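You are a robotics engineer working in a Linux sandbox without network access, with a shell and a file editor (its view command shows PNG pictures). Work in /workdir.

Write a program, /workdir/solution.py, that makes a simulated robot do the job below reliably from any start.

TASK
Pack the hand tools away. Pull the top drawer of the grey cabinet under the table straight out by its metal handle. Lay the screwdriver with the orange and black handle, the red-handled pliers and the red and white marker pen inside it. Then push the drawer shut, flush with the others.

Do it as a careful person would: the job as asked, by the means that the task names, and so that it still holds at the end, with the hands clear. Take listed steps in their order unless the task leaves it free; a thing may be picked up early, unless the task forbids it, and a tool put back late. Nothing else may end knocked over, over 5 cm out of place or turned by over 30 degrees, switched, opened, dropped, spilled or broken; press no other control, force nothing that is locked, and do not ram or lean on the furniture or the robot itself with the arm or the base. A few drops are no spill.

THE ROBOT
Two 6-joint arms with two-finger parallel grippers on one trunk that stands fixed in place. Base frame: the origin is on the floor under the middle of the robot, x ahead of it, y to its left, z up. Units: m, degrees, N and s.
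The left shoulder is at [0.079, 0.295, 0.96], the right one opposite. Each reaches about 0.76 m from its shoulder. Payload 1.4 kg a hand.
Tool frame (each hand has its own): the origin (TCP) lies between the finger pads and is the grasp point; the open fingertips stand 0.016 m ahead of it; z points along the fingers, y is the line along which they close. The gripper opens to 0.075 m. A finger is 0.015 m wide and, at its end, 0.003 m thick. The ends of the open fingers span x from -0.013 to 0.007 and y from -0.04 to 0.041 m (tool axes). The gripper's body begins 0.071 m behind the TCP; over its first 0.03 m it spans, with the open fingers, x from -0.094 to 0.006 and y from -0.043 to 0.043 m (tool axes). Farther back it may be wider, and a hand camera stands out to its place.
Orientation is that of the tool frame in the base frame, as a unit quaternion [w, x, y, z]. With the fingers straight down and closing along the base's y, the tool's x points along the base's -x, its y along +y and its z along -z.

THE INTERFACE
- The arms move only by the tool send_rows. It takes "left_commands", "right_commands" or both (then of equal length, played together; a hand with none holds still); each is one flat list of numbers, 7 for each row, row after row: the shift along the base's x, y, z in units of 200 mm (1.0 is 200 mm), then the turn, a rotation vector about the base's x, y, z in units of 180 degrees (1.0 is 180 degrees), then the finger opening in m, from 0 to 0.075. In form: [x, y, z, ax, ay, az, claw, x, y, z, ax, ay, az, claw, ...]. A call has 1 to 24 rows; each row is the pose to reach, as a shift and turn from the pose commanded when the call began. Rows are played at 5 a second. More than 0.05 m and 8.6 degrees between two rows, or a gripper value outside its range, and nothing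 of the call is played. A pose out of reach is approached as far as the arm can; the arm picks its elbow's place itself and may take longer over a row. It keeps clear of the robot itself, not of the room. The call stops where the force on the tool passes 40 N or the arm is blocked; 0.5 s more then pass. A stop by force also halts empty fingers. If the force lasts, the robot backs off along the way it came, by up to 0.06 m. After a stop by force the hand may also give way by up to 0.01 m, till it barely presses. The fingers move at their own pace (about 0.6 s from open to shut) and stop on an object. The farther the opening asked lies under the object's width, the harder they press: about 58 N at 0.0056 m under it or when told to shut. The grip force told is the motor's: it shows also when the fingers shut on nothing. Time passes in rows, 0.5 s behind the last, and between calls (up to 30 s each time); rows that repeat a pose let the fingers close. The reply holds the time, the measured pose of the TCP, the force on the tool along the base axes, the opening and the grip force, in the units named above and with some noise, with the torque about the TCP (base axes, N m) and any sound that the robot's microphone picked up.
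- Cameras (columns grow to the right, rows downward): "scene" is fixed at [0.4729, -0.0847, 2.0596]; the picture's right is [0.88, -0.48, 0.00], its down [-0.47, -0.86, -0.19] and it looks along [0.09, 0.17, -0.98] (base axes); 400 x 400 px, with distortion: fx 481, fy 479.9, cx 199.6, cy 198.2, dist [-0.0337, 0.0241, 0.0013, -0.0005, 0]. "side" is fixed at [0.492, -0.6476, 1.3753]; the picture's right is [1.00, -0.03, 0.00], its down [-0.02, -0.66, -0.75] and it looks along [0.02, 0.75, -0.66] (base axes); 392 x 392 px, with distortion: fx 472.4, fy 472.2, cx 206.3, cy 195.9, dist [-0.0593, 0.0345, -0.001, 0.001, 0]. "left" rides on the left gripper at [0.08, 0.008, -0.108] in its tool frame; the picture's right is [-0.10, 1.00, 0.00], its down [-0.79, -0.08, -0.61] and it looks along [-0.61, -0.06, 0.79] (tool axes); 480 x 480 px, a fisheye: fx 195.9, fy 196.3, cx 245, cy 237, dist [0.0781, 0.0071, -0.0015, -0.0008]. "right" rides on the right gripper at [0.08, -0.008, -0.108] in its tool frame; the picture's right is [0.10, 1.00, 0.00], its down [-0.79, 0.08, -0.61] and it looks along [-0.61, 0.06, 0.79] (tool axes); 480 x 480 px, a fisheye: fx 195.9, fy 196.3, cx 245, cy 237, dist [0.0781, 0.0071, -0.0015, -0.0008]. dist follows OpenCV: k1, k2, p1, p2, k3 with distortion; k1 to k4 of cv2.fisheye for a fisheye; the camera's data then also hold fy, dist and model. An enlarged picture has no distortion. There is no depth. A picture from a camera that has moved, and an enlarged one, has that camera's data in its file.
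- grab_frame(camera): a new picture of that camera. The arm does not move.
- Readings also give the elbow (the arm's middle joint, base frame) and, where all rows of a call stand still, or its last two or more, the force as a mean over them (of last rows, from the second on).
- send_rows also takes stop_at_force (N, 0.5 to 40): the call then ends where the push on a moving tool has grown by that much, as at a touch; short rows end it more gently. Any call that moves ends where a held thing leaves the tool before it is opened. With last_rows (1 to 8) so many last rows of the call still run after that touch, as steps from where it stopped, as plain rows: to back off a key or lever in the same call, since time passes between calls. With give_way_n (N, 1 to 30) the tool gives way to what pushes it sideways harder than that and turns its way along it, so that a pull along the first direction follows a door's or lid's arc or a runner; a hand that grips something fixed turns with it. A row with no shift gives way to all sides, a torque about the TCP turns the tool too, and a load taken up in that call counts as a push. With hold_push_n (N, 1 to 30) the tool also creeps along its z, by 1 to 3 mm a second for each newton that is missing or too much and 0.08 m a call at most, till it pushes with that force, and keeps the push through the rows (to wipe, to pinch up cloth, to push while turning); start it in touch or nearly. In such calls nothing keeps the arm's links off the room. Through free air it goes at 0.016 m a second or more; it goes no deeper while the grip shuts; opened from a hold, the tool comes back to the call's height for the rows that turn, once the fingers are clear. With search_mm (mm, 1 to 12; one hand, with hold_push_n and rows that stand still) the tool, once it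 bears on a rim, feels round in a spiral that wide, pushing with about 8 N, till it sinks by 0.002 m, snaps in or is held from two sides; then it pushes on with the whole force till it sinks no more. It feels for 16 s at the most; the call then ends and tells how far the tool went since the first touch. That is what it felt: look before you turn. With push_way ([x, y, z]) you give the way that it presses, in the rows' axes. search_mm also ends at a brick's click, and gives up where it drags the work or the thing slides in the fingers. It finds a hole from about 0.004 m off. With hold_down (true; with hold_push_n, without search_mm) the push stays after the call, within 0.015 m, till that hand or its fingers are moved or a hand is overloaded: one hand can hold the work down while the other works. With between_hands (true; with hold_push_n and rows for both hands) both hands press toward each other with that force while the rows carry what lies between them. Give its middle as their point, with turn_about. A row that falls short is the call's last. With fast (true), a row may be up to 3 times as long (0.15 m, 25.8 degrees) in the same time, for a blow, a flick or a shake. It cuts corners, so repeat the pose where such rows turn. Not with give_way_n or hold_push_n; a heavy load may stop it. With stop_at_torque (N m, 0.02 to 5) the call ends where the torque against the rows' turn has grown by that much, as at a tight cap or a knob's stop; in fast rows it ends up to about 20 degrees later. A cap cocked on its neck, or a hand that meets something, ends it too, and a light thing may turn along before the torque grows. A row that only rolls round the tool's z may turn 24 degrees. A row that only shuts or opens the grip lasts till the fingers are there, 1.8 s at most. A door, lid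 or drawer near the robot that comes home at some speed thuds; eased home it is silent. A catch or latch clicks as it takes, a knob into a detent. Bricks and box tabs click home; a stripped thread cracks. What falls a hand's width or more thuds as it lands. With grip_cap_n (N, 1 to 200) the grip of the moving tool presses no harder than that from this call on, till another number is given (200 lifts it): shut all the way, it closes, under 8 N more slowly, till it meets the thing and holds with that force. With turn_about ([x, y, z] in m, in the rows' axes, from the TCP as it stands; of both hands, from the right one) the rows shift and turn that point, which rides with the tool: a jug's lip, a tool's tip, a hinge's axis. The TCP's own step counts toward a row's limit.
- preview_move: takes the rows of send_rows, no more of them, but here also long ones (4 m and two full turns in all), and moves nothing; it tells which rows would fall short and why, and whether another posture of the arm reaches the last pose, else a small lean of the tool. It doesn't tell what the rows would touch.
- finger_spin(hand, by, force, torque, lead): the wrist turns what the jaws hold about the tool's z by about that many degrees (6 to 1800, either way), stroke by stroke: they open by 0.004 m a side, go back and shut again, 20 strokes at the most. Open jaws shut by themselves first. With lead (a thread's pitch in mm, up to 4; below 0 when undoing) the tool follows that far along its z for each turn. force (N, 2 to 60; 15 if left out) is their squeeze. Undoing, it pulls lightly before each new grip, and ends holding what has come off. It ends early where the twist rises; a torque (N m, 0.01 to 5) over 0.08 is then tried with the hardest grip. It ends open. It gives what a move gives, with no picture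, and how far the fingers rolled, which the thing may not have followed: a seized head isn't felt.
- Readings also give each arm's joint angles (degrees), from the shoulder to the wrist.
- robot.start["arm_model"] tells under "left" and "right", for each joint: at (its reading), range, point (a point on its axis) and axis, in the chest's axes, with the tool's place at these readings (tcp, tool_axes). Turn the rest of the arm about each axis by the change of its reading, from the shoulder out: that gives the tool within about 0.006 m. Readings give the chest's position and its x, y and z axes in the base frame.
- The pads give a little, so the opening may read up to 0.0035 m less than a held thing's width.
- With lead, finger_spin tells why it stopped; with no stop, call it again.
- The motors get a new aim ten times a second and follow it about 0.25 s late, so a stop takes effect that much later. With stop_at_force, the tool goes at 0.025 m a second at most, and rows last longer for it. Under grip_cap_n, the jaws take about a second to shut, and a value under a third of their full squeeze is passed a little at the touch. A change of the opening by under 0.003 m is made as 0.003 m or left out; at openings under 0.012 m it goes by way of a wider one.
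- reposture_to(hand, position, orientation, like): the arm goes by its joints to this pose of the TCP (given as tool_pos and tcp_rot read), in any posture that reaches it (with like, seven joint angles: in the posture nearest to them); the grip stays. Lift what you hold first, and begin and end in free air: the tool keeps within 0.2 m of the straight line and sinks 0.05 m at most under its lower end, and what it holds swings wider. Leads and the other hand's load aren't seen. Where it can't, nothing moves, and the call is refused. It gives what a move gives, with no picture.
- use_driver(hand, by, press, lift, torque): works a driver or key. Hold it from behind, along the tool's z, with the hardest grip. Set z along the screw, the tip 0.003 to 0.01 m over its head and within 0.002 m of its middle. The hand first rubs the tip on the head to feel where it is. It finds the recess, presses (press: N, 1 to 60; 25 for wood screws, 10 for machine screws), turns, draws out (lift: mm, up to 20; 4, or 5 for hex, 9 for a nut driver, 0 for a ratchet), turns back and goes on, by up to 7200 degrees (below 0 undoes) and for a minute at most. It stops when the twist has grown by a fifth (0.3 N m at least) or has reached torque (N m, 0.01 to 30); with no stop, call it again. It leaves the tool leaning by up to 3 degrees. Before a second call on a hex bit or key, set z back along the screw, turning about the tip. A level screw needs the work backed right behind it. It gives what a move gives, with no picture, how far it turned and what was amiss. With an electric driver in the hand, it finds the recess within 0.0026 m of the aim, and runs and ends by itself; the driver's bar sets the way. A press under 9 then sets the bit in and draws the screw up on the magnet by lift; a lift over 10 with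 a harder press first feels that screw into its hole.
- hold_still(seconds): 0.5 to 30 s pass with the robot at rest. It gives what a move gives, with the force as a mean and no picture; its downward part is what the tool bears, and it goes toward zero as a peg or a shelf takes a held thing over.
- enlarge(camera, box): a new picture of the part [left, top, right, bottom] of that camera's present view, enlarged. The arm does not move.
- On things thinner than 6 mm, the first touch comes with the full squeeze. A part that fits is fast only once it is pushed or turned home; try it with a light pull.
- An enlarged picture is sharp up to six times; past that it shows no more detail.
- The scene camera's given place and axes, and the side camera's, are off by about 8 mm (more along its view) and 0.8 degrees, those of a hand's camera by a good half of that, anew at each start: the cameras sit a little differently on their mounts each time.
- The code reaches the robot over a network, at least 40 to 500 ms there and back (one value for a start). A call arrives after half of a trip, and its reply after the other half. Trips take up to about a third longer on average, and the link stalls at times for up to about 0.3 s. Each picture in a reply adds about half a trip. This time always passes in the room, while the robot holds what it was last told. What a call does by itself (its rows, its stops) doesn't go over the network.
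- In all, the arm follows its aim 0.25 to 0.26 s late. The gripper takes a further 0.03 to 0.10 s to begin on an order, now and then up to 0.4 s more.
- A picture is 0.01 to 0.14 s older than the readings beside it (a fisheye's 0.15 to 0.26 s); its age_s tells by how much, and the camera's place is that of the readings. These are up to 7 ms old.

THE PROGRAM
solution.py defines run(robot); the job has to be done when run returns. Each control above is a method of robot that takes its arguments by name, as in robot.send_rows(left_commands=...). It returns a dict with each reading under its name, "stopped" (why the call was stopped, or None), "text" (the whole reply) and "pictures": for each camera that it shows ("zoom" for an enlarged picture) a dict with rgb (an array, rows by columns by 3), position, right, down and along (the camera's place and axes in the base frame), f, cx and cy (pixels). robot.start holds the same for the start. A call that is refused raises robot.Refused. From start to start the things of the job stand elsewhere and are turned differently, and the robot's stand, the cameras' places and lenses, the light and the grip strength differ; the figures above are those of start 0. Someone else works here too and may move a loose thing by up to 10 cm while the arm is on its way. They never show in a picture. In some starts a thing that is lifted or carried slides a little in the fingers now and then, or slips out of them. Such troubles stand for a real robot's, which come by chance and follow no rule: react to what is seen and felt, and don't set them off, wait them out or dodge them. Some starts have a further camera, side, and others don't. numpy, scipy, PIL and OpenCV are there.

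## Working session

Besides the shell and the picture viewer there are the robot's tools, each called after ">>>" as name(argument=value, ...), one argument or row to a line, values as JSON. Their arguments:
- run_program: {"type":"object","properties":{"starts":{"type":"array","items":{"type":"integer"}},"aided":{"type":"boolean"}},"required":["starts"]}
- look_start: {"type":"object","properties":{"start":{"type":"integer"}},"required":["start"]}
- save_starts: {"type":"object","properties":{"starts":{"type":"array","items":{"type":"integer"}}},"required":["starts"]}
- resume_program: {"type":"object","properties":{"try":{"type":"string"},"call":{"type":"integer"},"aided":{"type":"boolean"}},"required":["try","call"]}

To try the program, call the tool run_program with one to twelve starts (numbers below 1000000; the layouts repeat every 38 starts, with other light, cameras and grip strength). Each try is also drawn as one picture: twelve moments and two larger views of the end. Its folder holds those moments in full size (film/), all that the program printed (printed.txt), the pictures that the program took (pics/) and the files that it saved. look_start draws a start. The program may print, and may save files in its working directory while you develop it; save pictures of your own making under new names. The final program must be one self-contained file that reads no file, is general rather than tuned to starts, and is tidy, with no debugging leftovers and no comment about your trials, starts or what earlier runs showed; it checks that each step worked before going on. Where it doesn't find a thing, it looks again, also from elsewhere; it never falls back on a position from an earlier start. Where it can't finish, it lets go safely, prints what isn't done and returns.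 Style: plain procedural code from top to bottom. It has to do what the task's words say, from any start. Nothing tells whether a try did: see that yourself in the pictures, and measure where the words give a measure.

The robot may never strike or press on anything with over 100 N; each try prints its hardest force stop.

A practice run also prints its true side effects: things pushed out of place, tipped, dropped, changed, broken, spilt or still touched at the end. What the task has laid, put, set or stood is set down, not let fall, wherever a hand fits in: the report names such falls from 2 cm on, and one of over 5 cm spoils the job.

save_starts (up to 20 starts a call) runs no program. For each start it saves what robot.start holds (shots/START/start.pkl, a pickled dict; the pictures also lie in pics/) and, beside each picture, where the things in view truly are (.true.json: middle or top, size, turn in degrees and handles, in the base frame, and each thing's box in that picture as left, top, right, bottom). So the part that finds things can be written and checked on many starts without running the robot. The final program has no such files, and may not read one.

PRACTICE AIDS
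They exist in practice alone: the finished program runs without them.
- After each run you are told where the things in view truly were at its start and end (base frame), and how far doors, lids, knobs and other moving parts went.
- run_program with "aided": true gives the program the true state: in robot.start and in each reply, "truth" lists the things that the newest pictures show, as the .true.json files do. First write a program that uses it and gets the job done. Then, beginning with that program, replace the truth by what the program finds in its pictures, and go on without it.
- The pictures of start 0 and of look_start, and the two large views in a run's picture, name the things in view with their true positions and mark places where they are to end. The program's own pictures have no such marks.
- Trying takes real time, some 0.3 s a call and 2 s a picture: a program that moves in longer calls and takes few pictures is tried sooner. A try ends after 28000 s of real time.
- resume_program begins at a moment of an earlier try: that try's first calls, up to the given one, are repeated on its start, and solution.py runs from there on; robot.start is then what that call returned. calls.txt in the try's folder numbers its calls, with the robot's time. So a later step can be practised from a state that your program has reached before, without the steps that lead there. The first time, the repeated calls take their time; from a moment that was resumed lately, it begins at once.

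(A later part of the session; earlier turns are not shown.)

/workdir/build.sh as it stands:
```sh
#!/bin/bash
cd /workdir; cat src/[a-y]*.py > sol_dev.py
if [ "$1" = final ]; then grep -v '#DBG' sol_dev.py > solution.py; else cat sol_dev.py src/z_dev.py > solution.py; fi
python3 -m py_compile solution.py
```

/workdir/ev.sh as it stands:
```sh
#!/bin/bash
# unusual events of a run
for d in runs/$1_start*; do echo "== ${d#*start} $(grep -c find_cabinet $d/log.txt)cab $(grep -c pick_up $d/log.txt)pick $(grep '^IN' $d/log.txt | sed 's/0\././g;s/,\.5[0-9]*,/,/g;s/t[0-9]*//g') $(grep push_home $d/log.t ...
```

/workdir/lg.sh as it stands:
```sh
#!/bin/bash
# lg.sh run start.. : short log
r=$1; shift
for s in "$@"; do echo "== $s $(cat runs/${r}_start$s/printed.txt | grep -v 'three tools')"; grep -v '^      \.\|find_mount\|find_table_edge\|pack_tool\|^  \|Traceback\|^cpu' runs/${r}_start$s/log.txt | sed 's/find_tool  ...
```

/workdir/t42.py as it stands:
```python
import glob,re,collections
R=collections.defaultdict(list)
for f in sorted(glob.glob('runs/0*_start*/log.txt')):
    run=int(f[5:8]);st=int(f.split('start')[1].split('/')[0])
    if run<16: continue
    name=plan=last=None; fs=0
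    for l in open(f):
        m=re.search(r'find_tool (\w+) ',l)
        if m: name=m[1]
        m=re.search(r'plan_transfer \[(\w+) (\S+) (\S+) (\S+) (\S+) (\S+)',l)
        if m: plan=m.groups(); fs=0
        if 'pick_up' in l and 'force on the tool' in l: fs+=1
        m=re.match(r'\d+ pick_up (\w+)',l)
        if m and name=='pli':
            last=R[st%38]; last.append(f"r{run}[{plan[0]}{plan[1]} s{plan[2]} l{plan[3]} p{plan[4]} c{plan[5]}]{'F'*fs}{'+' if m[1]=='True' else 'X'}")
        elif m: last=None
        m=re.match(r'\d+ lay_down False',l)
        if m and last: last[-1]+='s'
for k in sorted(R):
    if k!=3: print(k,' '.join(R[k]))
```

>>> run_program(
  starts=[190,228,237,245,167,243,177,178,345,153,154,182],
  aided=true,
)

```text
start 190: the program ran to its end; ended at 537 s after 299 calls; force stops 0; side effects: none; picture: runs/039_start190/film.png
truly, at the start (base frame, m): top drawer middle [0.621, 0.168, 0.537], slid to 0.0 (shut 0.0, open 0.315); cross screwdriver middle [0.522, 0.294, 0.775], turned 21.0 degrees; pliers middle [0.706, 0.522, 0.768], turned -85.0 degrees; marker pen middle [0.738, 0.085, 0.769], turned -4.0 degrees; parts brush middle [0.594, 0.438, 0.768], turned -37.0 degrees
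truly, at the end (base frame, m): top drawer middle [0.621, 0.168, 0.537], slid to 0.0001 (shut 0.0, open 0.315); cross screwdriver middle [0.628, 0.254, 0.531], turned 48.0 degrees; pliers middle [0.676, 0.215, 0.523], turned -146.0 degrees; marker pen middle [0.67, 0.138, 0.526], turned 34.0 degrees; parts box latch middle [0.244, 0.81, 0.782], turned to 13.0 degrees (shut 0.0, open 110.0); parts box lid middle [0.27, 0.833, 0.786], turned to 6.8 degrees (shut 0.0, open 172.0); brush holder middle [0.313, 0.801, 0.769], turned -45.0 degrees; parts box middle [0.27, 0.832, 0.77], turned -45.0 degrees; slot car chassis middle [0.284, 0.828, 0.771], turned -45.0 degrees; body clip middle [0.319, 0.815, 0.769], turned -45.0 degrees; parts tray middle [0.456, 0.64, 0.767], turned -45.0 degrees; rear wheelset middle [0.49, 0.625, 0.769], turned -70.0 degrees
truly, parts that move: top drawer slides from 0 (shut) to 315 (open) mm: 0 at the start, 0 to 290.7 on the way, 0.1 at the end; parts box latch turns from 0 (shut) to 110 (open) degrees: 13 at the start, 13 to 13 on the way, 13 at the end; parts box lid turns from 0 (shut) to 172 (open) degrees: 6.8 at the start, 6.8 to 6.8 on the way, 6.8 at the end; second drawer slides from 0 (shut) to 315 (open) mm: 0 at the start, 0 to 0 on the way, 0 at the end; third drawer slides from 0 (shut) to 315 (open) mm: 0 at the start, 0 to 0 on the way, 0 at the end; fourth drawer slides from 0 (shut) to 315 (open) mm: 0 at the start, 0 to 0 on the way, 0 at the end; armature tester button slides from 0 (shut) to 3 (open) mm: -0 at the start, -0 to -0 on the way, -0 at the end; gauss meter button slides from 0 (shut) to 3 (open) mm: -0 at the start, -0 to -0 on the way, -0 at the end
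The three tools are in the drawer, and it is shut.

start 228: the program ran to its end; ended at 525 s after 268 calls; force stops 0; side effects: none; picture: runs/039_start228/film.png
truly, at the start (base frame, m): top drawer middle [0.621, 0.168, 0.537], slid to 0.0 (shut 0.0, open 0.315); cross screwdriver middle [0.522, 0.294, 0.775], turned 21.0 degrees; pliers middle [0.706, 0.522, 0.768], turned -85.0 degrees; marker pen middle [0.738, 0.085, 0.769], turned -4.0 degrees; parts brush middle [0.594, 0.438, 0.768], turned -37.0 degrees; scorched armature middle [0.436, 0.623, 0.768], turned -53.0 degrees
truly, at the end (base frame, m): top drawer middle [0.621, 0.168, 0.537], slid to -0.0 (shut 0.0, open 0.315); cross screwdriver middle [0.631, 0.247, 0.531], turned 48.0 degrees; pliers middle [0.68, 0.21, 0.523], turned -150.0 degrees; marker pen middle [0.636, 0.147, 0.527], turned 17.0 degrees; parts tray middle [0.456, 0.64, 0.767], turned -45.0 degrees; rear wheelset middle [0.49, 0.625, 0.769], turned -70.0 degrees
truly, parts that move: top drawer slides from 0 (shut) to 315 (open) mm: 0 at the start, 0 to 281.4 on the way, -0 at the end; parts box lid turns from 0 (shut) to 172 (open) degrees: 6.8 at the start, 6.8 to 6.8 on the way, 6.8 at the end; second drawer slides from 0 (shut) to 315 (open) mm: 0 at the start, 0 to 0 on the way, 0 at the end; third drawer slides from 0 (shut) to 315 (open) mm: 0 at the start, 0 to 0 on the way, 0 at the end; fourth drawer slides from 0 (shut) to 315 (open) mm: 0 at the start, 0 to 0 on the way, 0 at the end; armature tester button slides from 0 (shut) to 3 (open) mm: -0 at the start, -0 to -0 on the way, -0 at the end; parts box latch turns from 0 (shut) to 110 (open) degrees: 13 at the start, 13 to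 13 on the way, 13 at the end; gauss meter button slides from 0 (shut) to 3 (open) mm: -0 at the start, -0 to -0 on the way, -0 at the end
The three tools are in the drawer, and it is shut.

start 237: the program ran to its end; ended at 488 s after 259 calls; force stops 0; side effects: none; picture: runs/039_start237/film.png
truly, at the start (base frame, m): top drawer middle [0.585, 0.062, 0.537], slid to 0.0 (shut 0.0, open 0.315); cross screwdriver middle [0.355, 0.181, 0.775], turned -177.0 degrees; pliers middle [0.735, 0.375, 0.768], turned 123.0 degrees; marker pen middle [0.528, 0.042, 0.769], turned -94.0 degrees; split tyre middle [0.382, 0.544, 0.767], turned -45.0 degrees; scorched armature middle [0.401, 0.517, 0.768], turned -53.0 degrees; parts tray middle [0.421, 0.534, 0.767], turned -45.0 degrees; motor armature middle [0.43, 0.555, 0.768], turned -25.0 degrees; rear wheelset middle [0.454, 0.519, 0.769], turned -70.0 degrees; motor armature middle [0.261, 0.678, 0.765], turned -150.0 degrees; motor armature middle [0.255, 0.687, 0.774], turned -107.0 degrees; motor armature middle [0.252, 0.681, 0.765], turned -120.0 degrees; motor armature middle [0.265, 0.688, 0.769], turned -56.0 degrees; brush holder middle [0.277, 0.695, 0.769], turned -45.0 degrees; parts box latch middle [0.209, 0.704, 0.782], turned to 13.0 degrees (shut 0.0, open 110.0); motor magnet middle [0.237, 0.7, 0.772], turned -141.0 degrees
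truly, at the end (base frame, m): top drawer middle [0.585, 0.062, 0.537], slid to -0.0 (shut 0.0, open 0.315); cross screwdriver middle [0.607, 0.126, 0.531], turned 57.0 degrees; pliers middle [0.656, 0.083, 0.524], turned -132.0 degrees; marker pen middle [0.646, 0.144, 0.525], turned -119.0 degrees; split tyre middle [0.382, 0.544, 0.767], turned -45.0 degrees; scorched armature middle [0.401, 0.517, 0.768], turned -53.0 degrees; parts tray middle [0.421, 0.534, 0.767], turned -45.0 degrees; motor armature middle [0.43, 0.555, 0.768], turned -25.0 degrees; speed controller middle [0.042, 0.919, 0.779], turned -45.0 degrees; rear wheelset middle [0.454, 0.519, 0.769], turned -70.0 degrees
truly, parts that move: top drawer slides from 0 (shut) to 315 (open) mm: 0 at the start, 0 to 296.2 on the way, -0 at the end; parts box latch turns from 0 (shut) to 110 (open) degrees: 13 at the start, 13 to 13 on the way, 13 at the end; parts box lid turns from 0 (shut) to 172 (open) degrees: 6.8 at the start, 6.8 to 6.8 on the way, 6.8 at the end; second drawer slides from 0 (shut) to 315 (open) mm: 0 at the start, 0 to 0 on the way, 0 at the end; armature tester button slides from 0 (shut) to 3 (open) mm: -0 at the start, -0 to -0 on the way, -0 at the end; bench scale tare button slides from 0 (shut) to 2 (open) mm: -0 at the start, -0 to -0 on the way, -0 at the end; third drawer slides from 0 (shut) to 315 (open) mm: 0 at the start, 0 to 0 on the way, 0 at the end; fourth drawer slides from 0 (shut) to 315 (open) mm: 0 at the start, 0 to 0 on the way, 0 at the end
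The three tools are in the drawer, and it is shut.

start 245: the program ran to its end; ended at 667 s after 315 calls; force stops 0; side effects: none; picture: runs/039_start245/film.png
truly, at the start (base frame, m): top drawer middle [0.585, 0.062, 0.537], slid to 0.0 (shut 0.0, open 0.315); cross screwdriver middle [0.275, 0.278, 0.775], turned 44.0 degrees; pliers middle [0.713, 0.374, 0.768], turned -68.0 degrees; marker pen middle [0.638, 0.085, 0.769], turned -175.0 degrees; parts brush middle [0.559, 0.332, 0.768], turned -37.0 degrees; scorched armature middle [0.401, 0.517, 0.768], turned -53.0 degrees; rear wheelset middle [0.454, 0.519, 0.769], turned -70.0 degrees; parts tray middle [0.421, 0.534, 0.767], turned -45.0 degrees; split tyre middle [0.382, 0.544, 0.767], turned -45.0 degrees; sponge middle [0.7, 0.219, 0.776]; motor armature middle [0.43, 0.555, 0.768], turned -25.0 degrees; chipped motor magnet middle [0.402, 0.578, 0.768], turned -45.0 degrees
truly, at the end (base frame, m): top drawer middle [0.585, 0.062, 0.537], slid to 0.0001 (shut 0.0, open 0.315); cross screwdriver middle [0.619, 0.135, 0.531], turned 51.0 degrees; pliers middle [0.658, 0.089, 0.524], turned -135.0 degrees; marker pen middle [0.654, 0.143, 0.523], turned -120.0 degrees; parts box latch middle [0.209, 0.704, 0.782], turned to 13.0 degrees (shut 0.0, open 110.0); parts box lid middle [0.235, 0.727, 0.786], turned to 6.8 degrees (shut 0.0, open 172.0); motor end bell middle [0.202, 0.741, 0.773], turned -42.0 degrees; parts box middle [0.235, 0.726, 0.77], turned -45.0 degrees; slot car chassis middle [0.248, 0.722, 0.771], turned -45.0 degrees; brush holder middle [0.277, 0.695, 0.769], turned -45.0 degrees; slot car chassis middle [0.256, 0.728, 0.771], turned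 -45.0 degrees; slot car chassis middle [0.263, 0.735, 0.771], turned -45.0 degrees; body clip middle [0.284, 0.709, 0.769], turned -45.0 degrees; parts tray middle [0.421, 0.534, 0.767], turned -45.0 degrees; rear wheelset middle [0.454, 0.519, 0.769], turned -70.0 degrees; gauss meter button middle [0.494, 0.654, 0.787], slid to -0.0 (shut 0.0, open 0.003)
truly, parts that move: top drawer slides from 0 (shut) to 315 (open) mm: 0 at the start, 0 to 302.7 on the way, 0.1 at the end; parts box lid turns from 0 (shut) to 172 (open) degrees: 6.8 at the start, 6.8 to 6.8 on the way, 6.8 at the end; gauss meter button slides from 0 (shut) to 3 (open) mm: -0 at the start, -0 to -0 on the way, -0 at the end; parts box latch turns from 0 (shut) to 110 (open) degrees: 13 at the start, 13 to 13 on the way, 13 at the end; second drawer slides from 0 (shut) to 315 (open) mm: 0 at the start, 0 to 0 on the way, 0 at the end; third drawer slides from 0 (shut) to 315 (open) mm: 0 at the start, 0 to 0 on the way, 0 at the end; armature tester button slides from 0 (shut) to 3 (open) mm: -0 at the start, -0 to -0 on the way, -0 at the end; bench scale tare button slides from 0 (shut) to 2 (open) mm: -0 at the start, -0 to -0 on the way, -0 at the end
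The three tools are in the drawer, and it is shut.

start 167: the program ran to its end; ended at 604 s after 307 calls; force stops 0; side effects: none; picture: runs/039_start167/film.png
truly, at the start (base frame, m): top drawer middle [0.656, 0.062, 0.537], slid to 0.0 (shut 0.0, open 0.315); cross screwdriver middle [0.369, 0.296, 0.775], turned -128.0 degrees; pliers middle [0.727, 0.439, 0.768], turned 119.0 degrees; marker pen middle [0.58, 0.164, 0.769], turned 72.0 degrees; parts brush middle [0.629, 0.332, 0.768], turned -37.0 degrees
truly, at the end (base frame, m): top drawer middle [0.656, 0.062, 0.537], slid to -0.0 (shut 0.0, open 0.315); cross screwdriver middle [0.732, 0.088, 0.531], turned 17.0 degrees; pliers middle [0.67, 0.12, 0.537], turned 51.0 degrees; marker pen middle [0.61, 0.015, 0.527], turned -64.0 degrees; parts box latch middle [0.279, 0.704, 0.782], turned to 13.0 degrees (shut 0.0, open 110.0); parts box lid middle [0.306, 0.727, 0.786], turned to 6.8 degrees (shut 0.0, open 172.0); parts box middle [0.306, 0.726, 0.77], turned -45.0 degrees; motor armature middle [0.332, 0.678, 0.765], turned -150.0 degrees; slot car chassis middle [0.319, 0.722, 0.771], turned -45.0 degrees; brush holder middle [0.348, 0.695, 0.769], turned -45.0 degrees; body clip middle [0.355, 0.709, 0.769], turned -45.0 degrees; throttle plunger middle [0.107, 0.914, 0.81], slid to -0.0 (shut 0.0, open 0.013); speed controller middle [0.113, 0.919, 0.779], turned -45.0 degrees; split tyre middle [0.453, 0.544, 0.767], turned -45.0 degrees; scorched armature middle [0.472, 0.517, 0.768], turned -53.0 degrees; parts tray middle [0.491, 0.534, 0.767], turned -45.0 degrees
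truly, parts that move: top drawer slides from 0 (shut) to 315 (open) mm: 0 at the start, 0 to 284.4 on the way, -0 at the end; parts box latch turns from 0 (shut) to 110 (open) degrees: 13 at the start, 13 to 13 on the way, 13 at the end; parts box lid turns from 0 (shut) to 172 (open) degrees: 6.8 at the start, 6.8 to 6.8 on the way, 6.8 at the end; second drawer slides from 0 (shut) to 315 (open) mm: 0 at the start, 0 to 0 on the way, 0 at the end; third drawer slides from 0 (shut) to 315 (open) mm: 0 at the start, 0 to 0 on the way, 0 at the end; armature tester button slides from 0 (shut) to 3 (open) mm: -0 at the start, -0 to -0 on the way, -0 at the end; gauss meter button slides from 0 (shut) to 3 (open) mm: -0 at the start, -0 to -0 on the way, -0 at the end; cleaner start button slides from 0 (shut) to 3 (open) mm: -0 at the start, -0 to -0 on the way, -0 at the end
The three tools are in the drawer, and it is shut.

start 243: the program ran to its end; ended at 703 s after 310 calls; force stops 1, the hardest at 40 N; side effects: none; picture: runs/039_start243/film.png
truly, at the start (base frame, m): top drawer middle [0.656, 0.062, 0.537], slid to 0.0 (shut 0.0, open 0.315); cross screwdriver middle [0.369, 0.296, 0.775], turned -128.0 degrees; pliers middle [0.727, 0.439, 0.768], turned 119.0 degrees; marker pen middle [0.58, 0.164, 0.769], turned 72.0 degrees; parts brush middle [0.629, 0.332, 0.768], turned -37.0 degrees; scorched armature middle [0.472, 0.517, 0.768], turned -53.0 degrees; split tyre middle [0.453, 0.544, 0.767], turned -45.0 degrees; parts tray middle [0.491, 0.534, 0.767], turned -45.0 degrees; rear wheelset middle [0.525, 0.519, 0.769], turned -70.0 degrees; motor armature middle [0.5, 0.555, 0.768], turned -25.0 degrees; chipped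 motor magnet middle [0.472, 0.578, 0.768], turned -45.0 degrees
truly, at the end (base frame, m): top drawer middle [0.656, 0.062, 0.537], slid to 0.0 (shut 0.0, open 0.315); cross screwdriver middle [0.666, 0.124, 0.531], turned -156.0 degrees; pliers middle [0.746, 0.054, 0.523], turned 27.0 degrees; marker pen middle [0.637, 0.171, 0.525], turned -135.0 degrees; parts box latch middle [0.279, 0.704, 0.782], turned to 13.0 degrees (shut 0.0, open 110.0); motor end bell middle [0.273, 0.741, 0.773], turned -42.0 degrees; motor bulkhead middle [0.28, 0.732, 0.766], turned 39.0 degrees; parts box lid middle [0.306, 0.727, 0.786], turned to 6.8 degrees (shut 0.0, open 172.0); parts box middle [0.306, 0.726, 0.77], turned -45.0 degrees; slot car chassis middle [0.319, 0.722, 0.771], turned -45.0 degrees; rear axle middle [0.283, 0.766, 0.773], turned -58.0 degrees; short rear axle middle [0.291, 0.768, 0.774], turned -51.0 degrees; slot car chassis middle [0.327, 0.728, 0.771], turned -45.0 degrees; brush holder middle [0.348, 0.695, 0.769], turned -45.0 degrees; slot car chassis middle [0.334, 0.735, 0.771], turned -45.0 degrees; body clip middle [0.355, 0.709, 0.769], turned -45.0 degrees
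truly, parts that move: top drawer slides from 0 (shut) to 315 (open) mm: 0 at the start, 0 to 283.9 on the way, 0 at the end; parts box latch turns from 0 (shut) to 110 (open) degrees: 13 at the start, 13 to 13 on the way, 13 at the end; parts box lid turns from 0 (shut) to 172 (open) degrees: 6.8 at the start, 6.8 to 6.8 on the way, 6.8 at the end; second drawer slides from 0 (shut) to 315 (open) mm: 0 at the start, 0 to 0 on the way, 0 at the end; third drawer slides from 0 (shut) to 315 (open) mm: 0 at the start, 0 to 0 on the way, 0 at the end; armature tester button slides from 0 (shut) to 3 (open) mm: -0 at the start, -0 to -0 on the way, -0 at the end; gauss meter button slides from 0 (shut) to 3 (open) mm: -0 at the start, -0 to -0 on the way, -0 at the end; cleaner start button slides from 0 (shut) to 3 (open) mm: -0 at the start, -0 to -0 on the way, -0 at the end
The three tools are in the drawer, and it is shut.

start 177: the program ran to its end; ended at 364 s after 189 calls; force stops 0; side effects: none; picture: runs/039_start177/film.png
truly, at the start (base frame, m): top drawer middle [0.585, 0.133, 0.537], slid to 0.0 (shut 0.0, open 0.315); cross screwdriver middle [0.401, 0.335, 0.775], turned -22.0 degrees; pliers middle [0.7, 0.498, 0.768], turned 136.0 degrees; marker pen middle [0.609, 0.18, 0.769], turned 97.0 degrees; parts brush middle [0.558, 0.403, 0.768], turned -37.0 degrees; scorched armature middle [0.401, 0.588, 0.768], turned -53.0 degrees; rear wheelset middle [0.454, 0.59, 0.769], turned -70.0 degrees; split tyre middle [0.382, 0.615, 0.767], turned -45.0 degrees; parts tray middle [0.42, 0.605, 0.767], turned -45.0 degrees; sponge middle [0.7, 0.29, 0.776]; motor armature middle [0.429, 0.626, 0.768], turned -25.0 degrees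; cleaning rag middle [0.611, 0.156, 0.623], its own corners [[0.452, 0.148, 0.623], [0.613, 0.001, 0.624], [0.762, 0.162, 0.623], [0.601, 0.309, 0.624]], 100% lying open
truly, at the end (base frame, m): top drawer middle [0.585, 0.133, 0.537], slid to -0.0 (shut 0.0, open 0.315); cross screwdriver middle [0.601, 0.211, 0.531], turned 40.0 degrees; pliers middle [0.67, 0.126, 0.524], turned 56.0 degrees; marker pen middle [0.591, 0.159, 0.526], turned 54.0 degrees; motor magnet middle [0.231, 0.764, 0.765], turned -61.0 degrees; motor magnet middle [0.239, 0.759, 0.765], turned -98.0 degrees; motor magnet middle [0.236, 0.771, 0.772], turned -141.0 degrees; motor armature middle [0.255, 0.758, 0.774], turned -107.0 degrees; motor magnet middle [0.244, 0.768, 0.772], turned -51.0 degrees; motor armature middle [0.252, 0.752, 0.765], turned -120.0 degrees; motor armature middle [0.261, 0.749, 0.765], turned -150.0 degrees; motor armature middle [0.265, 0.759, 0.769], turned -56.0 degrees; parts box lid middle [0.235, 0.798, 0.786], turned to 6.8 degrees (shut 0.0, open 172.0); brush holder middle [0.277, 0.766, 0.769], turned -45.0 degrees; slot car chassis middle [0.248, 0.793, 0.771], turned -45.0 degrees; parts box middle [0.235, 0.797, 0.77], turned -45.0 degrees
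truly, parts that move: top drawer slides from 0 (shut) to 315 (open) mm: 0 at the start, 0 to 285.2 on the way, -0 at the end; parts box lid turns from 0 (shut) to 172 (open) degrees: 6.8 at the start, 6.8 to 6.8 on the way, 6.8 at the end; gauss meter button slides from 0 (shut) to 3 (open) mm: -0 at the start, -0 to -0 on the way, -0 at the end; second drawer slides from 0 (shut) to 315 (open) mm: 0 at the start, 0 to 0 on the way, 0 at the end; third drawer slides from 0 (shut) to 315 (open) mm: 0 at the start, 0 to 0 on the way, 0 at the end; fourth drawer slides from 0 (shut) to 315 (open) mm: 0 at the start, 0 to 0 on the way, 0 at the end; armature tester button slides from 0 (shut) to 3 (open) mm: -0 at the start, -0 to -0 on the way, -0 at the end; parts box latch turns from 0 (shut) to 110 (open) degrees: 13 at the start, 13 to 13 on the way, 13 at the end
The three tools are in the drawer, and it is shut.

start 178: the program ran to its end; ended at 580 s after 274 calls; force stops 0; side effects: none; picture: runs/039_start178/film.png
truly, at the start (base frame, m): top drawer middle [0.621, 0.097, 0.537], slid to 0.0 (shut 0.0, open 0.315); cross screwdriver middle [0.469, 0.233, 0.775], turned -167.0 degrees; pliers middle [0.748, 0.436, 0.768], turned -41.0 degrees; marker pen middle [0.692, 0.022, 0.769], turned -71.0 degrees; parts brush middle [0.594, 0.368, 0.768], turned -37.0 degrees; sponge middle [0.735, 0.255, 0.776]; scorched armature middle [0.436, 0.552, 0.768], turned -53.0 degrees; rear wheelset middle [0.49, 0.554, 0.769], turned -70.0 degrees; parts tray middle [0.456, 0.569, 0.767], turned -45.0 degrees; split tyre middle [0.417, 0.58, 0.767], turned -45.0 degrees; motor armature middle [0.465, 0.59, 0.768], turned -25.0 degrees
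truly, at the end (base frame, m): top drawer middle [0.62, 0.097, 0.537], slid to 0.0002 (shut 0.0, open 0.315); cross screwdriver middle [0.644, 0.184, 0.531], turned 55.0 degrees; pliers middle [0.7, 0.117, 0.523], turned 49.0 degrees; marker pen middle [0.68, 0.18, 0.523], turned 48.0 degrees; parts box latch middle [0.244, 0.739, 0.782], turned to 13.0 degrees (shut 0.0, open 110.0); parts box lid middle [0.27, 0.763, 0.786], turned to 6.8 degrees (shut 0.0, open 172.0); parts box middle [0.27, 0.761, 0.77], turned -45.0 degrees; slot car chassis middle [0.284, 0.757, 0.771], turned -45.0 degrees; brush holder middle [0.313, 0.731, 0.769], turned -45.0 degrees; slot car chassis middle [0.292, 0.764, 0.771], turned -45.0 degrees; slot car chassis middle [0.298, 0.771, 0.771], turned -45.0 degrees; throttle plunger middle [0.072, 0.949, 0.81], slid to -0.0 (shut 0.0, open 0.013); parts tray middle [0.456, 0.569, 0.767], turned -45.0 degrees; speed controller middle [0.078, 0.955, 0.779], turned -45.0 degrees; rear wheelset middle [0.49, 0.554, 0.769], turned -70.0 degrees
truly, parts that move: top drawer slides from 0 (shut) to 315 (open) mm: 0 at the start, 0 to 306.7 on the way, 0.2 at the end; throttle plunger slides from 0 (shut) to 13 (open) mm: -0 at the start, -0 to -0 on the way, -0 at the end; parts box latch turns from 0 (shut) to 110 (open) degrees: 13 at the start, 13 to 13 on the way, 13 at the end; parts box lid turns from 0 (shut) to 172 (open) degrees: 6.8 at the start, 6.8 to 6.8 on the way, 6.8 at the end; second drawer slides from 0 (shut) to 315 (open) mm: 0 at the start, 0 to 0 on the way, 0 at the end; third drawer slides from 0 (shut) to 315 (open) mm: 0 at the start, 0 to 0 on the way, 0 at the end; fourth drawer slides from 0 (shut) to 315 (open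) mm: 0 at the start, 0 to 0 on the way, 0 at the end; armature tester button slides from 0 (shut) to 3 (open) mm: -0 at the start, -0 to -0 on the way, -0 at the end
The three tools are in the drawer, and it is shut.

start 345: the program ran to its end; ended at 459 s after 231 calls; force stops 1, the hardest at 40 N; side effects: none; picture: runs/039_start345/film.png
truly, at the start (base frame, m): top drawer middle [0.621, 0.168, 0.537], slid to 0.0 (shut 0.0, open 0.315); cross screwdriver middle [0.395, 0.364, 0.775], turned -35.0 degrees; pliers middle [0.754, 0.474, 0.768], turned -49.0 degrees; marker pen middle [0.607, 0.147, 0.769], turned -14.0 degrees; parts brush middle [0.594, 0.439, 0.768], turned -37.0 degrees
truly, at the end (base frame, m): top drawer middle [0.621, 0.168, 0.537], slid to -0.0 (shut 0.0, open 0.315); cross screwdriver middle [0.64, 0.245, 0.531], turned 43.0 degrees; pliers middle [0.687, 0.183, 0.523], turned 49.0 degrees; marker pen middle [0.681, 0.236, 0.525], turned 41.0 degrees; parts tray middle [0.456, 0.64, 0.767], turned -45.0 degrees; motor armature middle [0.465, 0.661, 0.768], turned -25.0 degrees; rear wheelset middle [0.489, 0.625, 0.769], turned -70.0 degrees
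truly, parts that move: top drawer slides from 0 (shut) to 315 (open) mm: 0 at the start, 0 to 289.8 on the way, -0 at the end; parts box lid turns from 0 (shut) to 172 (open) degrees: 6.8 at the start, 6.8 to 6.8 on the way, 6.8 at the end; second drawer slides from 0 (shut) to 315 (open) mm: 0 at the start, 0 to 0 on the way, 0 at the end; third drawer slides from 0 (shut) to 315 (open) mm: 0 at the start, 0 to 0 on the way, 0 at the end; fourth drawer slides from 0 (shut) to 315 (open) mm: 0 at the start, 0 to 0 on the way, 0 at the end; armature tester button slides from 0 (shut) to 3 (open) mm: -0 at the start, -0 to -0 on the way, -0 at the end; parts box latch turns from 0 (shut) to 110 (open) degrees: 13 at the start, 13 to 13 on the way, 13 at the end; cleaner start button slides from 0 (shut) to 3 (open) mm: -0 at the start, -0 to -0 on the way, -0 at the end
The three tools are in the drawer, and it is shut.

start 153: the program ran to its end; ended at 474 s after 238 calls; force stops 0; side effects: none; picture: runs/039_start153/film.png
truly, at the start (base frame, m): top drawer middle [0.585, 0.133, 0.537], slid to 0.0 (shut 0.0, open 0.315); cross screwdriver middle [0.299, 0.315, 0.775], turned -56.0 degrees; pliers middle [0.701, 0.496, 0.768], turned 157.0 degrees; marker pen middle [0.634, 0.09, 0.769], turned 137.0 degrees; parts brush middle [0.558, 0.403, 0.768], turned -37.0 degrees; scorched armature middle [0.401, 0.588, 0.768], turned -53.0 degrees
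truly, at the end (base frame, m): top drawer middle [0.585, 0.133, 0.537], slid to -0.0 (shut 0.0, open 0.315); cross screwdriver middle [0.606, 0.224, 0.531], turned 49.0 degrees; pliers middle [0.646, 0.179, 0.523], turned -145.0 degrees; marker pen middle [0.629, 0.094, 0.527], turned 35.0 degrees; parts box latch middle [0.208, 0.774, 0.782], turned to 13.0 degrees (shut 0.0, open 110.0); parts box lid middle [0.235, 0.798, 0.786], turned to 6.8 degrees (shut 0.0, open 172.0); motor end bell middle [0.202, 0.812, 0.773], turned -42.0 degrees; brush holder middle [0.277, 0.766, 0.769], turned -45.0 degrees; slot car chassis middle [0.248, 0.793, 0.771], turned -45.0 degrees; parts box middle [0.235, 0.797, 0.77], turned -45.0 degrees; slot car chassis middle [0.256, 0.799, 0.771], turned -45.0 degrees; body clip middle [0.284, 0.78, 0.769], turned -45.0 degrees; slot car chassis middle [0.263, 0.806, 0.771], turned -45.0 degrees; parts tray middle [0.42, 0.605, 0.767], turned -45.0 degrees; rear wheelset middle [0.454, 0.59, 0.769], turned -70.0 degrees; gauss meter button middle [0.494, 0.725, 0.787], slid to -0.0 (shut 0.0, open 0.003)
truly, parts that move: top drawer slides from 0 (shut) to 315 (open) mm: 0 at the start, 0 to 301 on the way, -0 at the end; parts box latch turns from 0 (shut) to 110 (open) degrees: 13 at the start, 13 to 13 on the way, 13 at the end; parts box lid turns from 0 (shut) to 172 (open) degrees: 6.8 at the start, 6.8 to 6.8 on the way, 6.8 at the end; second drawer slides from 0 (shut) to 315 (open) mm: 0 at the start, 0 to 0 on the way, 0 at the end; third drawer slides from 0 (shut) to 315 (open) mm: 0 at the start, 0 to 0 on the way, 0 at the end; armature tester button slides from 0 (shut) to 3 (open) mm: -0 at the start, -0 to -0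 on the way, -0 at the end; gauss meter button slides from 0 (shut) to 3 (open) mm: -0 at the start, -0 to -0 on the way, -0 at the end; fourth drawer slides from 0 (shut) to 315 (open) mm: 0 at the start, 0 to 0 on the way, 0 at the end
The three tools are in the drawer, and it is shut.

start 154: the program ran to its end; ended at 396 s after 189 calls; force stops 0; side effects: none; picture: runs/039_start154/film.png
truly, at the start (base frame, m): top drawer middle [0.585, 0.133, 0.537], slid to 0.0 (shut 0.0, open 0.315); cross screwdriver middle [0.451, 0.277, 0.775], turned -38.0 degrees; pliers middle [0.689, 0.5, 0.768], turned 131.0 degrees; marker pen middle [0.622, 0.222, 0.769], turned -21.0 degrees; parts brush middle [0.558, 0.403, 0.768], turned -37.0 degrees; scorched armature middle [0.401, 0.588, 0.768], turned -53.0 degrees; rear wheelset middle [0.454, 0.59, 0.769], turned -70.0 degrees; parts tray middle [0.42, 0.605, 0.767], turned -45.0 degrees; split tyre middle [0.382, 0.615, 0.767], turned -45.0 degrees; sponge middle [0.7, 0.29, 0.776]; motor armature middle [0.429, 0.626, 0.768], turned -25.0 degrees; chipped motor magnet middle [0.401, 0.649, 0.768], turned -45.0 degrees; cleaning rag middle [0.611, 0.156, 0.623], its own corners [[0.452, 0.148, 0.623], [0.613, 0.001, 0.624], [0.762, 0.162, 0.623], [0.601, 0.309, 0.624]], 100% lying open
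truly, at the end (base frame, m): top drawer middle [0.585, 0.133, 0.537], slid to 0.0001 (shut 0.0, open 0.315); cross screwdriver middle [0.602, 0.223, 0.531], turned 48.0 degrees; pliers middle [0.654, 0.154, 0.523], turned 64.0 degrees; marker pen middle [0.636, 0.226, 0.525], turned 48.0 degrees; parts box latch middle [0.208, 0.774, 0.782], turned to 13.0 degrees (shut 0.0, open 110.0); parts box lid middle [0.235, 0.798, 0.786], turned to 6.8 degrees (shut 0.0, open 172.0); brush holder middle [0.277, 0.766, 0.769], turned -45.0 degrees; slot car chassis middle [0.248, 0.793, 0.771], turned -45.0 degrees; parts box middle [0.235, 0.797, 0.77], turned -45.0 degrees; parts tray middle [0.42, 0.605, 0.767], turned -45.0 degrees; rear wheelset middle [0.454, 0.59, 0.769], turned -70.0 degrees
truly, parts that move: top drawer slides from 0 (shut) to 315 (open) mm: 0 at the start, 0 to 295.7 on the way, 0.1 at the end; parts box latch turns from 0 (shut) to 110 (open) degrees: 13 at the start, 13 to 13 on the way, 13 at the end; parts box lid turns from 0 (shut) to 172 (open) degrees: 6.8 at the start, 6.8 to 6.8 on the way, 6.8 at the end; gauss meter button slides from 0 (shut) to 3 (open) mm: -0 at the start, -0 to -0 on the way, -0 at the end; second drawer slides from 0 (shut) to 315 (open) mm: 0 at the start, 0 to 0 on the way, 0 at the end; third drawer slides from 0 (shut) to 315 (open) mm: 0 at the start, 0 to 0 on the way, 0 at the end; fourth drawer slides from 0 (shut) to 315 (open) mm: 0 at the start, 0 to 0 on the way, 0 at the end; armature tester button slides from 0 (shut) to 3 (open) mm: -0 at the start, -0 to -0 on the way, -0 at the end
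The three tools are in the drawer, and it is shut.

start 182: the program ran to its end; ended at 562 s after 303 calls; force stops 0; side effects: none; picture: runs/039_start182/film.png
truly, at the start (base frame, m): top drawer middle [0.621, 0.168, 0.537], slid to 0.0 (shut 0.0, open 0.315); cross screwdriver middle [0.348, 0.412, 0.775], turned -108.0 degrees; pliers middle [0.723, 0.521, 0.768], turned -1.0 degrees; marker pen middle [0.652, 0.134, 0.769], turned -76.0 degrees; parts brush middle [0.594, 0.438, 0.768], turned -37.0 degrees; scorched armature middle [0.436, 0.623, 0.768], turned -53.0 degrees; rear wheelset middle [0.49, 0.625, 0.769], turned -70.0 degrees; split tyre middle [0.417, 0.651, 0.767], turned -45.0 degrees; parts tray middle [0.456, 0.64, 0.767], turned -45.0 degrees; motor armature middle [0.465, 0.661, 0.768], turned -25.0 degrees; sponge middle [0.735, 0.325, 0.776]; chipped motor magnet middle [0.437, 0.684, 0.768], turned -45.0 degrees; cleaning rag middle [0.646, 0.191, 0.623], its own corners [[0.487, 0.183, 0.623], [0.648, 0.036, 0.624], [0.797, 0.197, 0.623], [0.637, 0.344, 0.624]], 100% lying open
truly, at the end (base frame, m): top drawer middle [0.621, 0.168, 0.537], slid to -0.0 (shut 0.0, open 0.315); cross screwdriver middle [0.647, 0.249, 0.531], turned 52.0 degrees; pliers middle [0.692, 0.188, 0.523], turned 48.0 degrees; marker pen middle [0.681, 0.25, 0.525], turned 51.0 degrees; parts box latch middle [0.244, 0.81, 0.782], turned to 13.0 degrees (shut 0.0, open 110.0); parts box lid middle [0.27, 0.833, 0.786], turned to 6.8 degrees (shut 0.0, open 172.0); parts box middle [0.27, 0.832, 0.77], turned -45.0 degrees; scorched armature middle [0.436, 0.623, 0.768], turned -53.0 degrees; parts tray middle [0.456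, 0.64, 0.767], turned -45.0 degrees; rear wheelset middle [0.49, 0.625, 0.769], turned -70.0 degrees
truly, parts that move: top drawer slides from 0 (shut) to 315 (open) mm: 0 at the start, 0 to 291.4 on the way, -0 at the end; parts box latch turns from 0 (shut) to 110 (open) degrees: 13 at the start, 13 to 13 on the way, 13 at the end; parts box lid turns from 0 (shut) to 172 (open) degrees: 6.8 at the start, 6.8 to 6.8 on the way, 6.8 at the end; second drawer slides from 0 (shut) to 315 (open) mm: 0 at the start, 0 to 0 on the way, 0 at the end; third drawer slides from 0 (shut) to 315 (open) mm: 0 at the start, 0 to 0 on the way, 0 at the end; fourth drawer slides from 0 (shut) to 315 (open) mm: 0 at the start, 0 to 0 on the way, 0 at the end; armature tester button slides from 0 (shut) to 3 (open) mm: -0 at the start, -0 to -0 on the way, -0 at the end; gauss meter button slides from 0 (shut) to 3 (open) mm: -0 at the start, -0 to -0 on the way, -0 at the end
The three tools are in the drawer, and it is shut.
```

```bash
cd /workdir; ./ev.sh 039 | cut -c1-170; python3 t42.py | tr ' ' '\n' >/dev/null; python3 t42.py | sed 's/r[12][0-9]\[[^]]*\][F+Xs]* \?//g;s/r3[0-8]\[[^]]*\][F+Xs]* \?//g' | grep r39; ./lg.sh 039 167 | cut -c1-150 | tail -42
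```

```text
== 153 2cab 4pick IN <.064,-.049,-176> <.068,.010,-10> <.140,.058,170> <.182,.007,100> .301 True (-0.027 0.058 0.578)
== 154 2cab 3pick IN <.062,-.052,-177> <.074,.033,-161> <.036,-.030,-177> <.175,-.001,100> .2957 True (-0.026 0.065 0.576)
== 167 2cab 6pick IN <.042,.037,151> <.064,-.030,-173> <.181,.001,71> <.152,.001,100> .2725 True (-0.029 0.066 0.568)
== 177 2cab 3pick IN <.061,-.044,175> <.073,.064,-169> <.105,-.016,-171> <.165,.008,98> .2852 True (-0.026 0.070 0.554)
 ## moved 168 marker pen [-17. 12. 2.] -3.0
== 178 2cab 5pick IN <.066,-.045,-170> <.074,.043,-176> <.045,-.016,-177> <.181,-.000,100> .3022 True (-0.031 0.058 0.577)
 ## moved 184 marker pen [29. 8. .] -2.0
== 182 2cab 6pick IN <.058,-.038,-173> <.069,.037,-177> <.033,-.015,-174> <.170,.001,100> .2914 True (-0.016 0.067 0.578)
 !! 102 run/pack_tool/lay_down/carry/follow stopped in row 8 (left hand): the held thing left the tool; the comman
 102 lay_down False TRUE<-.465,-.190,.768,132>t1
== 190 2cab 6pick IN <.066,-.055,-177> <.060,.006,-11> <.119,.055,169> <.170,.001,100> .2907 True (-0.029 0.041 0.574)
 !! 102 run/pack_tool/lay_down/carry/follow stopped in row 7 (left hand): the held thing left the tool; the comman
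 102 lay_down False TRUE<-.465,-.185,.768,45>t1
== 228 2cab 5pick IN <.061,-.048,-177> <.052,.013,-15> <.128,.026,152> <.161,.001,100> .2814 True (-0.020 0.062 0.576)
== 237 3cab 5pick IN <.075,-.030,-168> <.072,.035,3> <.035,-.015,16> <.168,.002,100> .2932 True (-0.031 0.078 0.574)
 ## moved 181 marker pen [ 55. -31. 1.] 1.0
 190 still_there False 
 193 pick_up False 
== 243 3cab 7pick IN <.067,-.036,-21> <.062,.070,162> <.056,-.090,-0> <.156,.001,100> .2769 True (-0.027 0.061 0.562)
 !! 86 run/pack_tool/pick_up/nudge/reach stopped in row 1 (left hand): the force on the tool passed its limit a
 ## moved 290 marker pen [-34. 38. -25.] 2.0
== 245 2cab 7pick IN <.069,-.028,-174> <.073,.032,-0> <.037,-.008,15> <.177,.002,100> .3004 True (-0.020 0.076 0.567)
 !! 182 pack_tool/pick_up/bear_lightly/nudge/reach stopped in row 1 (right hand): the held thing left the tool; the comma
== 345 2cab 5pick IN <.064,-.040,178> <.075,.037,-176> <.042,-.005,176> <.168,.000,100> .2898 True (-0.021 0.052 0.576)
 !! 95 run/pack_tool/pick_up/nudge/reach stopped in row 1 (left hand): the force on the tool passed its limit a
0 r39[left180 s2 l-35 p20 c6.1]+s r39[left180 s3 l-35 p30 c7.2]+ r39[left180 s0 l0 p25 c0.5]+ r39[left180 s2 l-35 p20 c6.2]+ r39[left180 s0 l0 p30 c0.7]+
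1 r39[left180 s5 l15 p45 c3.8]+ r39[left180 s0 l0 p25 c0.5]+
2 r39[left180 s6 l25 p40 c5.3]+
9 r39[left180 s5 l25 p40 c4.9]+ r39[right180 s0 l0 p35 c0.9]+
15 r39[left180 s6 l30 p35 c5.9]+ r39[right0 s0 l0 p40 c2.1]+ r39[left180 s5 l35 p15 c6.1]+ r39[right0 s5 l0 p35 c2.1]+
17 r39[left0 s2 l20 p40 c3.9]+ r39[right180 s0 l0 p35 c0.9]+
25 r39[left180 s6 l25 p35 c5.0]+
26 r39[left0 s3 l25 p40 c5.8]+ r39[right0 s0 l0 p35 c1.0]+
30 r39[left0 s4 l10 p35 c4.2]+s r39[left0 s2 l5 p45 c3.7]+ r39[left0 s5 l0 p10 c1.2]+
63 lay True TRUE<-.122,-.184,.775,178>t22
66 scr .70 s <-.003,-.002,-.015,2> [R 0 1 -5 30 1.2 <.060,.030,150>] 
70 scr .82 r <.005,-.003,-.015,4> [R 0 1 -5 35 1.2 <.060,.030,150>] 
73 scr .82 r <.006,.000,-.015,3> fd .006 
85 scr .62 r <.003,.004,-.015,4>
85 still_there True pick True 
98 find_drawer .011 fd .001 
111 lay True TRUE<.052,.041,.531,148>t22
114 scr .66 rD <.001,-.006,-.015,6>
117 pli .76 sp.00 s <-.004,.004,-.008,-1> [L 180 5 30 30 5.5 <-.086,-.240,-15>] 
121 pli .85 sp.00 l <-.003,.000,-.008,-0> [L 180 6 30 35 5.9 <-.086,-.150,-165>] 
124 pli .84 sp.01 l <-.009,.003,-.008,1> fd .011 
133 pli .68 sp.00 l <.005,.009,-.008,1>
133 still_there True pick True fd .004 
154 lay True TRUE<-.107,-.140,.768,-156>t1
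157 pli .77 sp.00 s <-.001,.004,-.008,0> [R 0 0 0 35 1.8 <.060,-.040,-165>] 
161 pli .83 sp.00 r <.008,-.001,-.008,3> [R 0 0 0 40 2.1 <.060,-.040,-165>] 
164 pli .82 sp.00 r <.009,.002,-.008,2> fd .006 
175 pli .70 sp.00 r <-.009,.004,-.008,2>
175 still_there True pick True 
189 find_drawer -.006 fd .027 
## moved 195 pliers [ -5. 4. -11.] -1.0
197 lay True TRUE<.064,-.028,.538,-174>t35
200 pli .58 sp.00 rD <-.006,-.004,-.022,5>
203 mar .81 s <.000,-.003,-.009,-0> [L 0 4 -5 10 .7 <-.070,-.150,180>] 
206 mar .79 l <.005,-.009,-.009,0> [L 0 4 -10 10 .9 <-.070,-.150,180>] 
209 mar .81 l <.003,-.005,-.009,1> fd .004 
221 mar .80 l <-.004,-.002,-.009,1>
221 still_there True pick True fd .001 
243 lay True TRUE<-.074,-.155,.769,180>t18
246 mar .77 s <.003,-.003,-.009,-1> [R 0 2 0 25 1.1 <.180,.000,75>] 
250 mar .84 r <.008,-.005,-.009,2> [R 0 2 0 25 1.2 <.180,.000,75>] 
253 mar .84 r <.010,.000,-.009,3> fd .006 
265 mar .79 r <-.001,.005,-.009,3>
265 still_there True pick True 
277 find_drawer .002 fd .007 
289 lay True TRUE<.181,.001,.527,71>t54
292 mar .81 rD <.019,.007,-.011,4>
IN <.042,.037,.531,151>t12 <.064,-.030,.538,-173>t35 <.181,.001,.527,71>t54 <.152,.001,.518,100>t0 .2725
!! 302 run/shut_drawer/push_home/nudge/reach {'heard': 'click'}
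304 push_home True (-.029 .066 .568)
305 shut_drawer True 
```

```bash
cd /workdir && ./build.sh final && wc -l solution.py && awk 'length>120' solution.py | wc -l && grep -nE "truth|open\(|pickle|np\.save|imwrite" solution.py; python3 -c "import solution" && cp solution.py final_v2.py && md5sum solution.py
```

```text
1166 solution.py
0
d372910ca21b971609036f71e2dd5df2  solution.py
```

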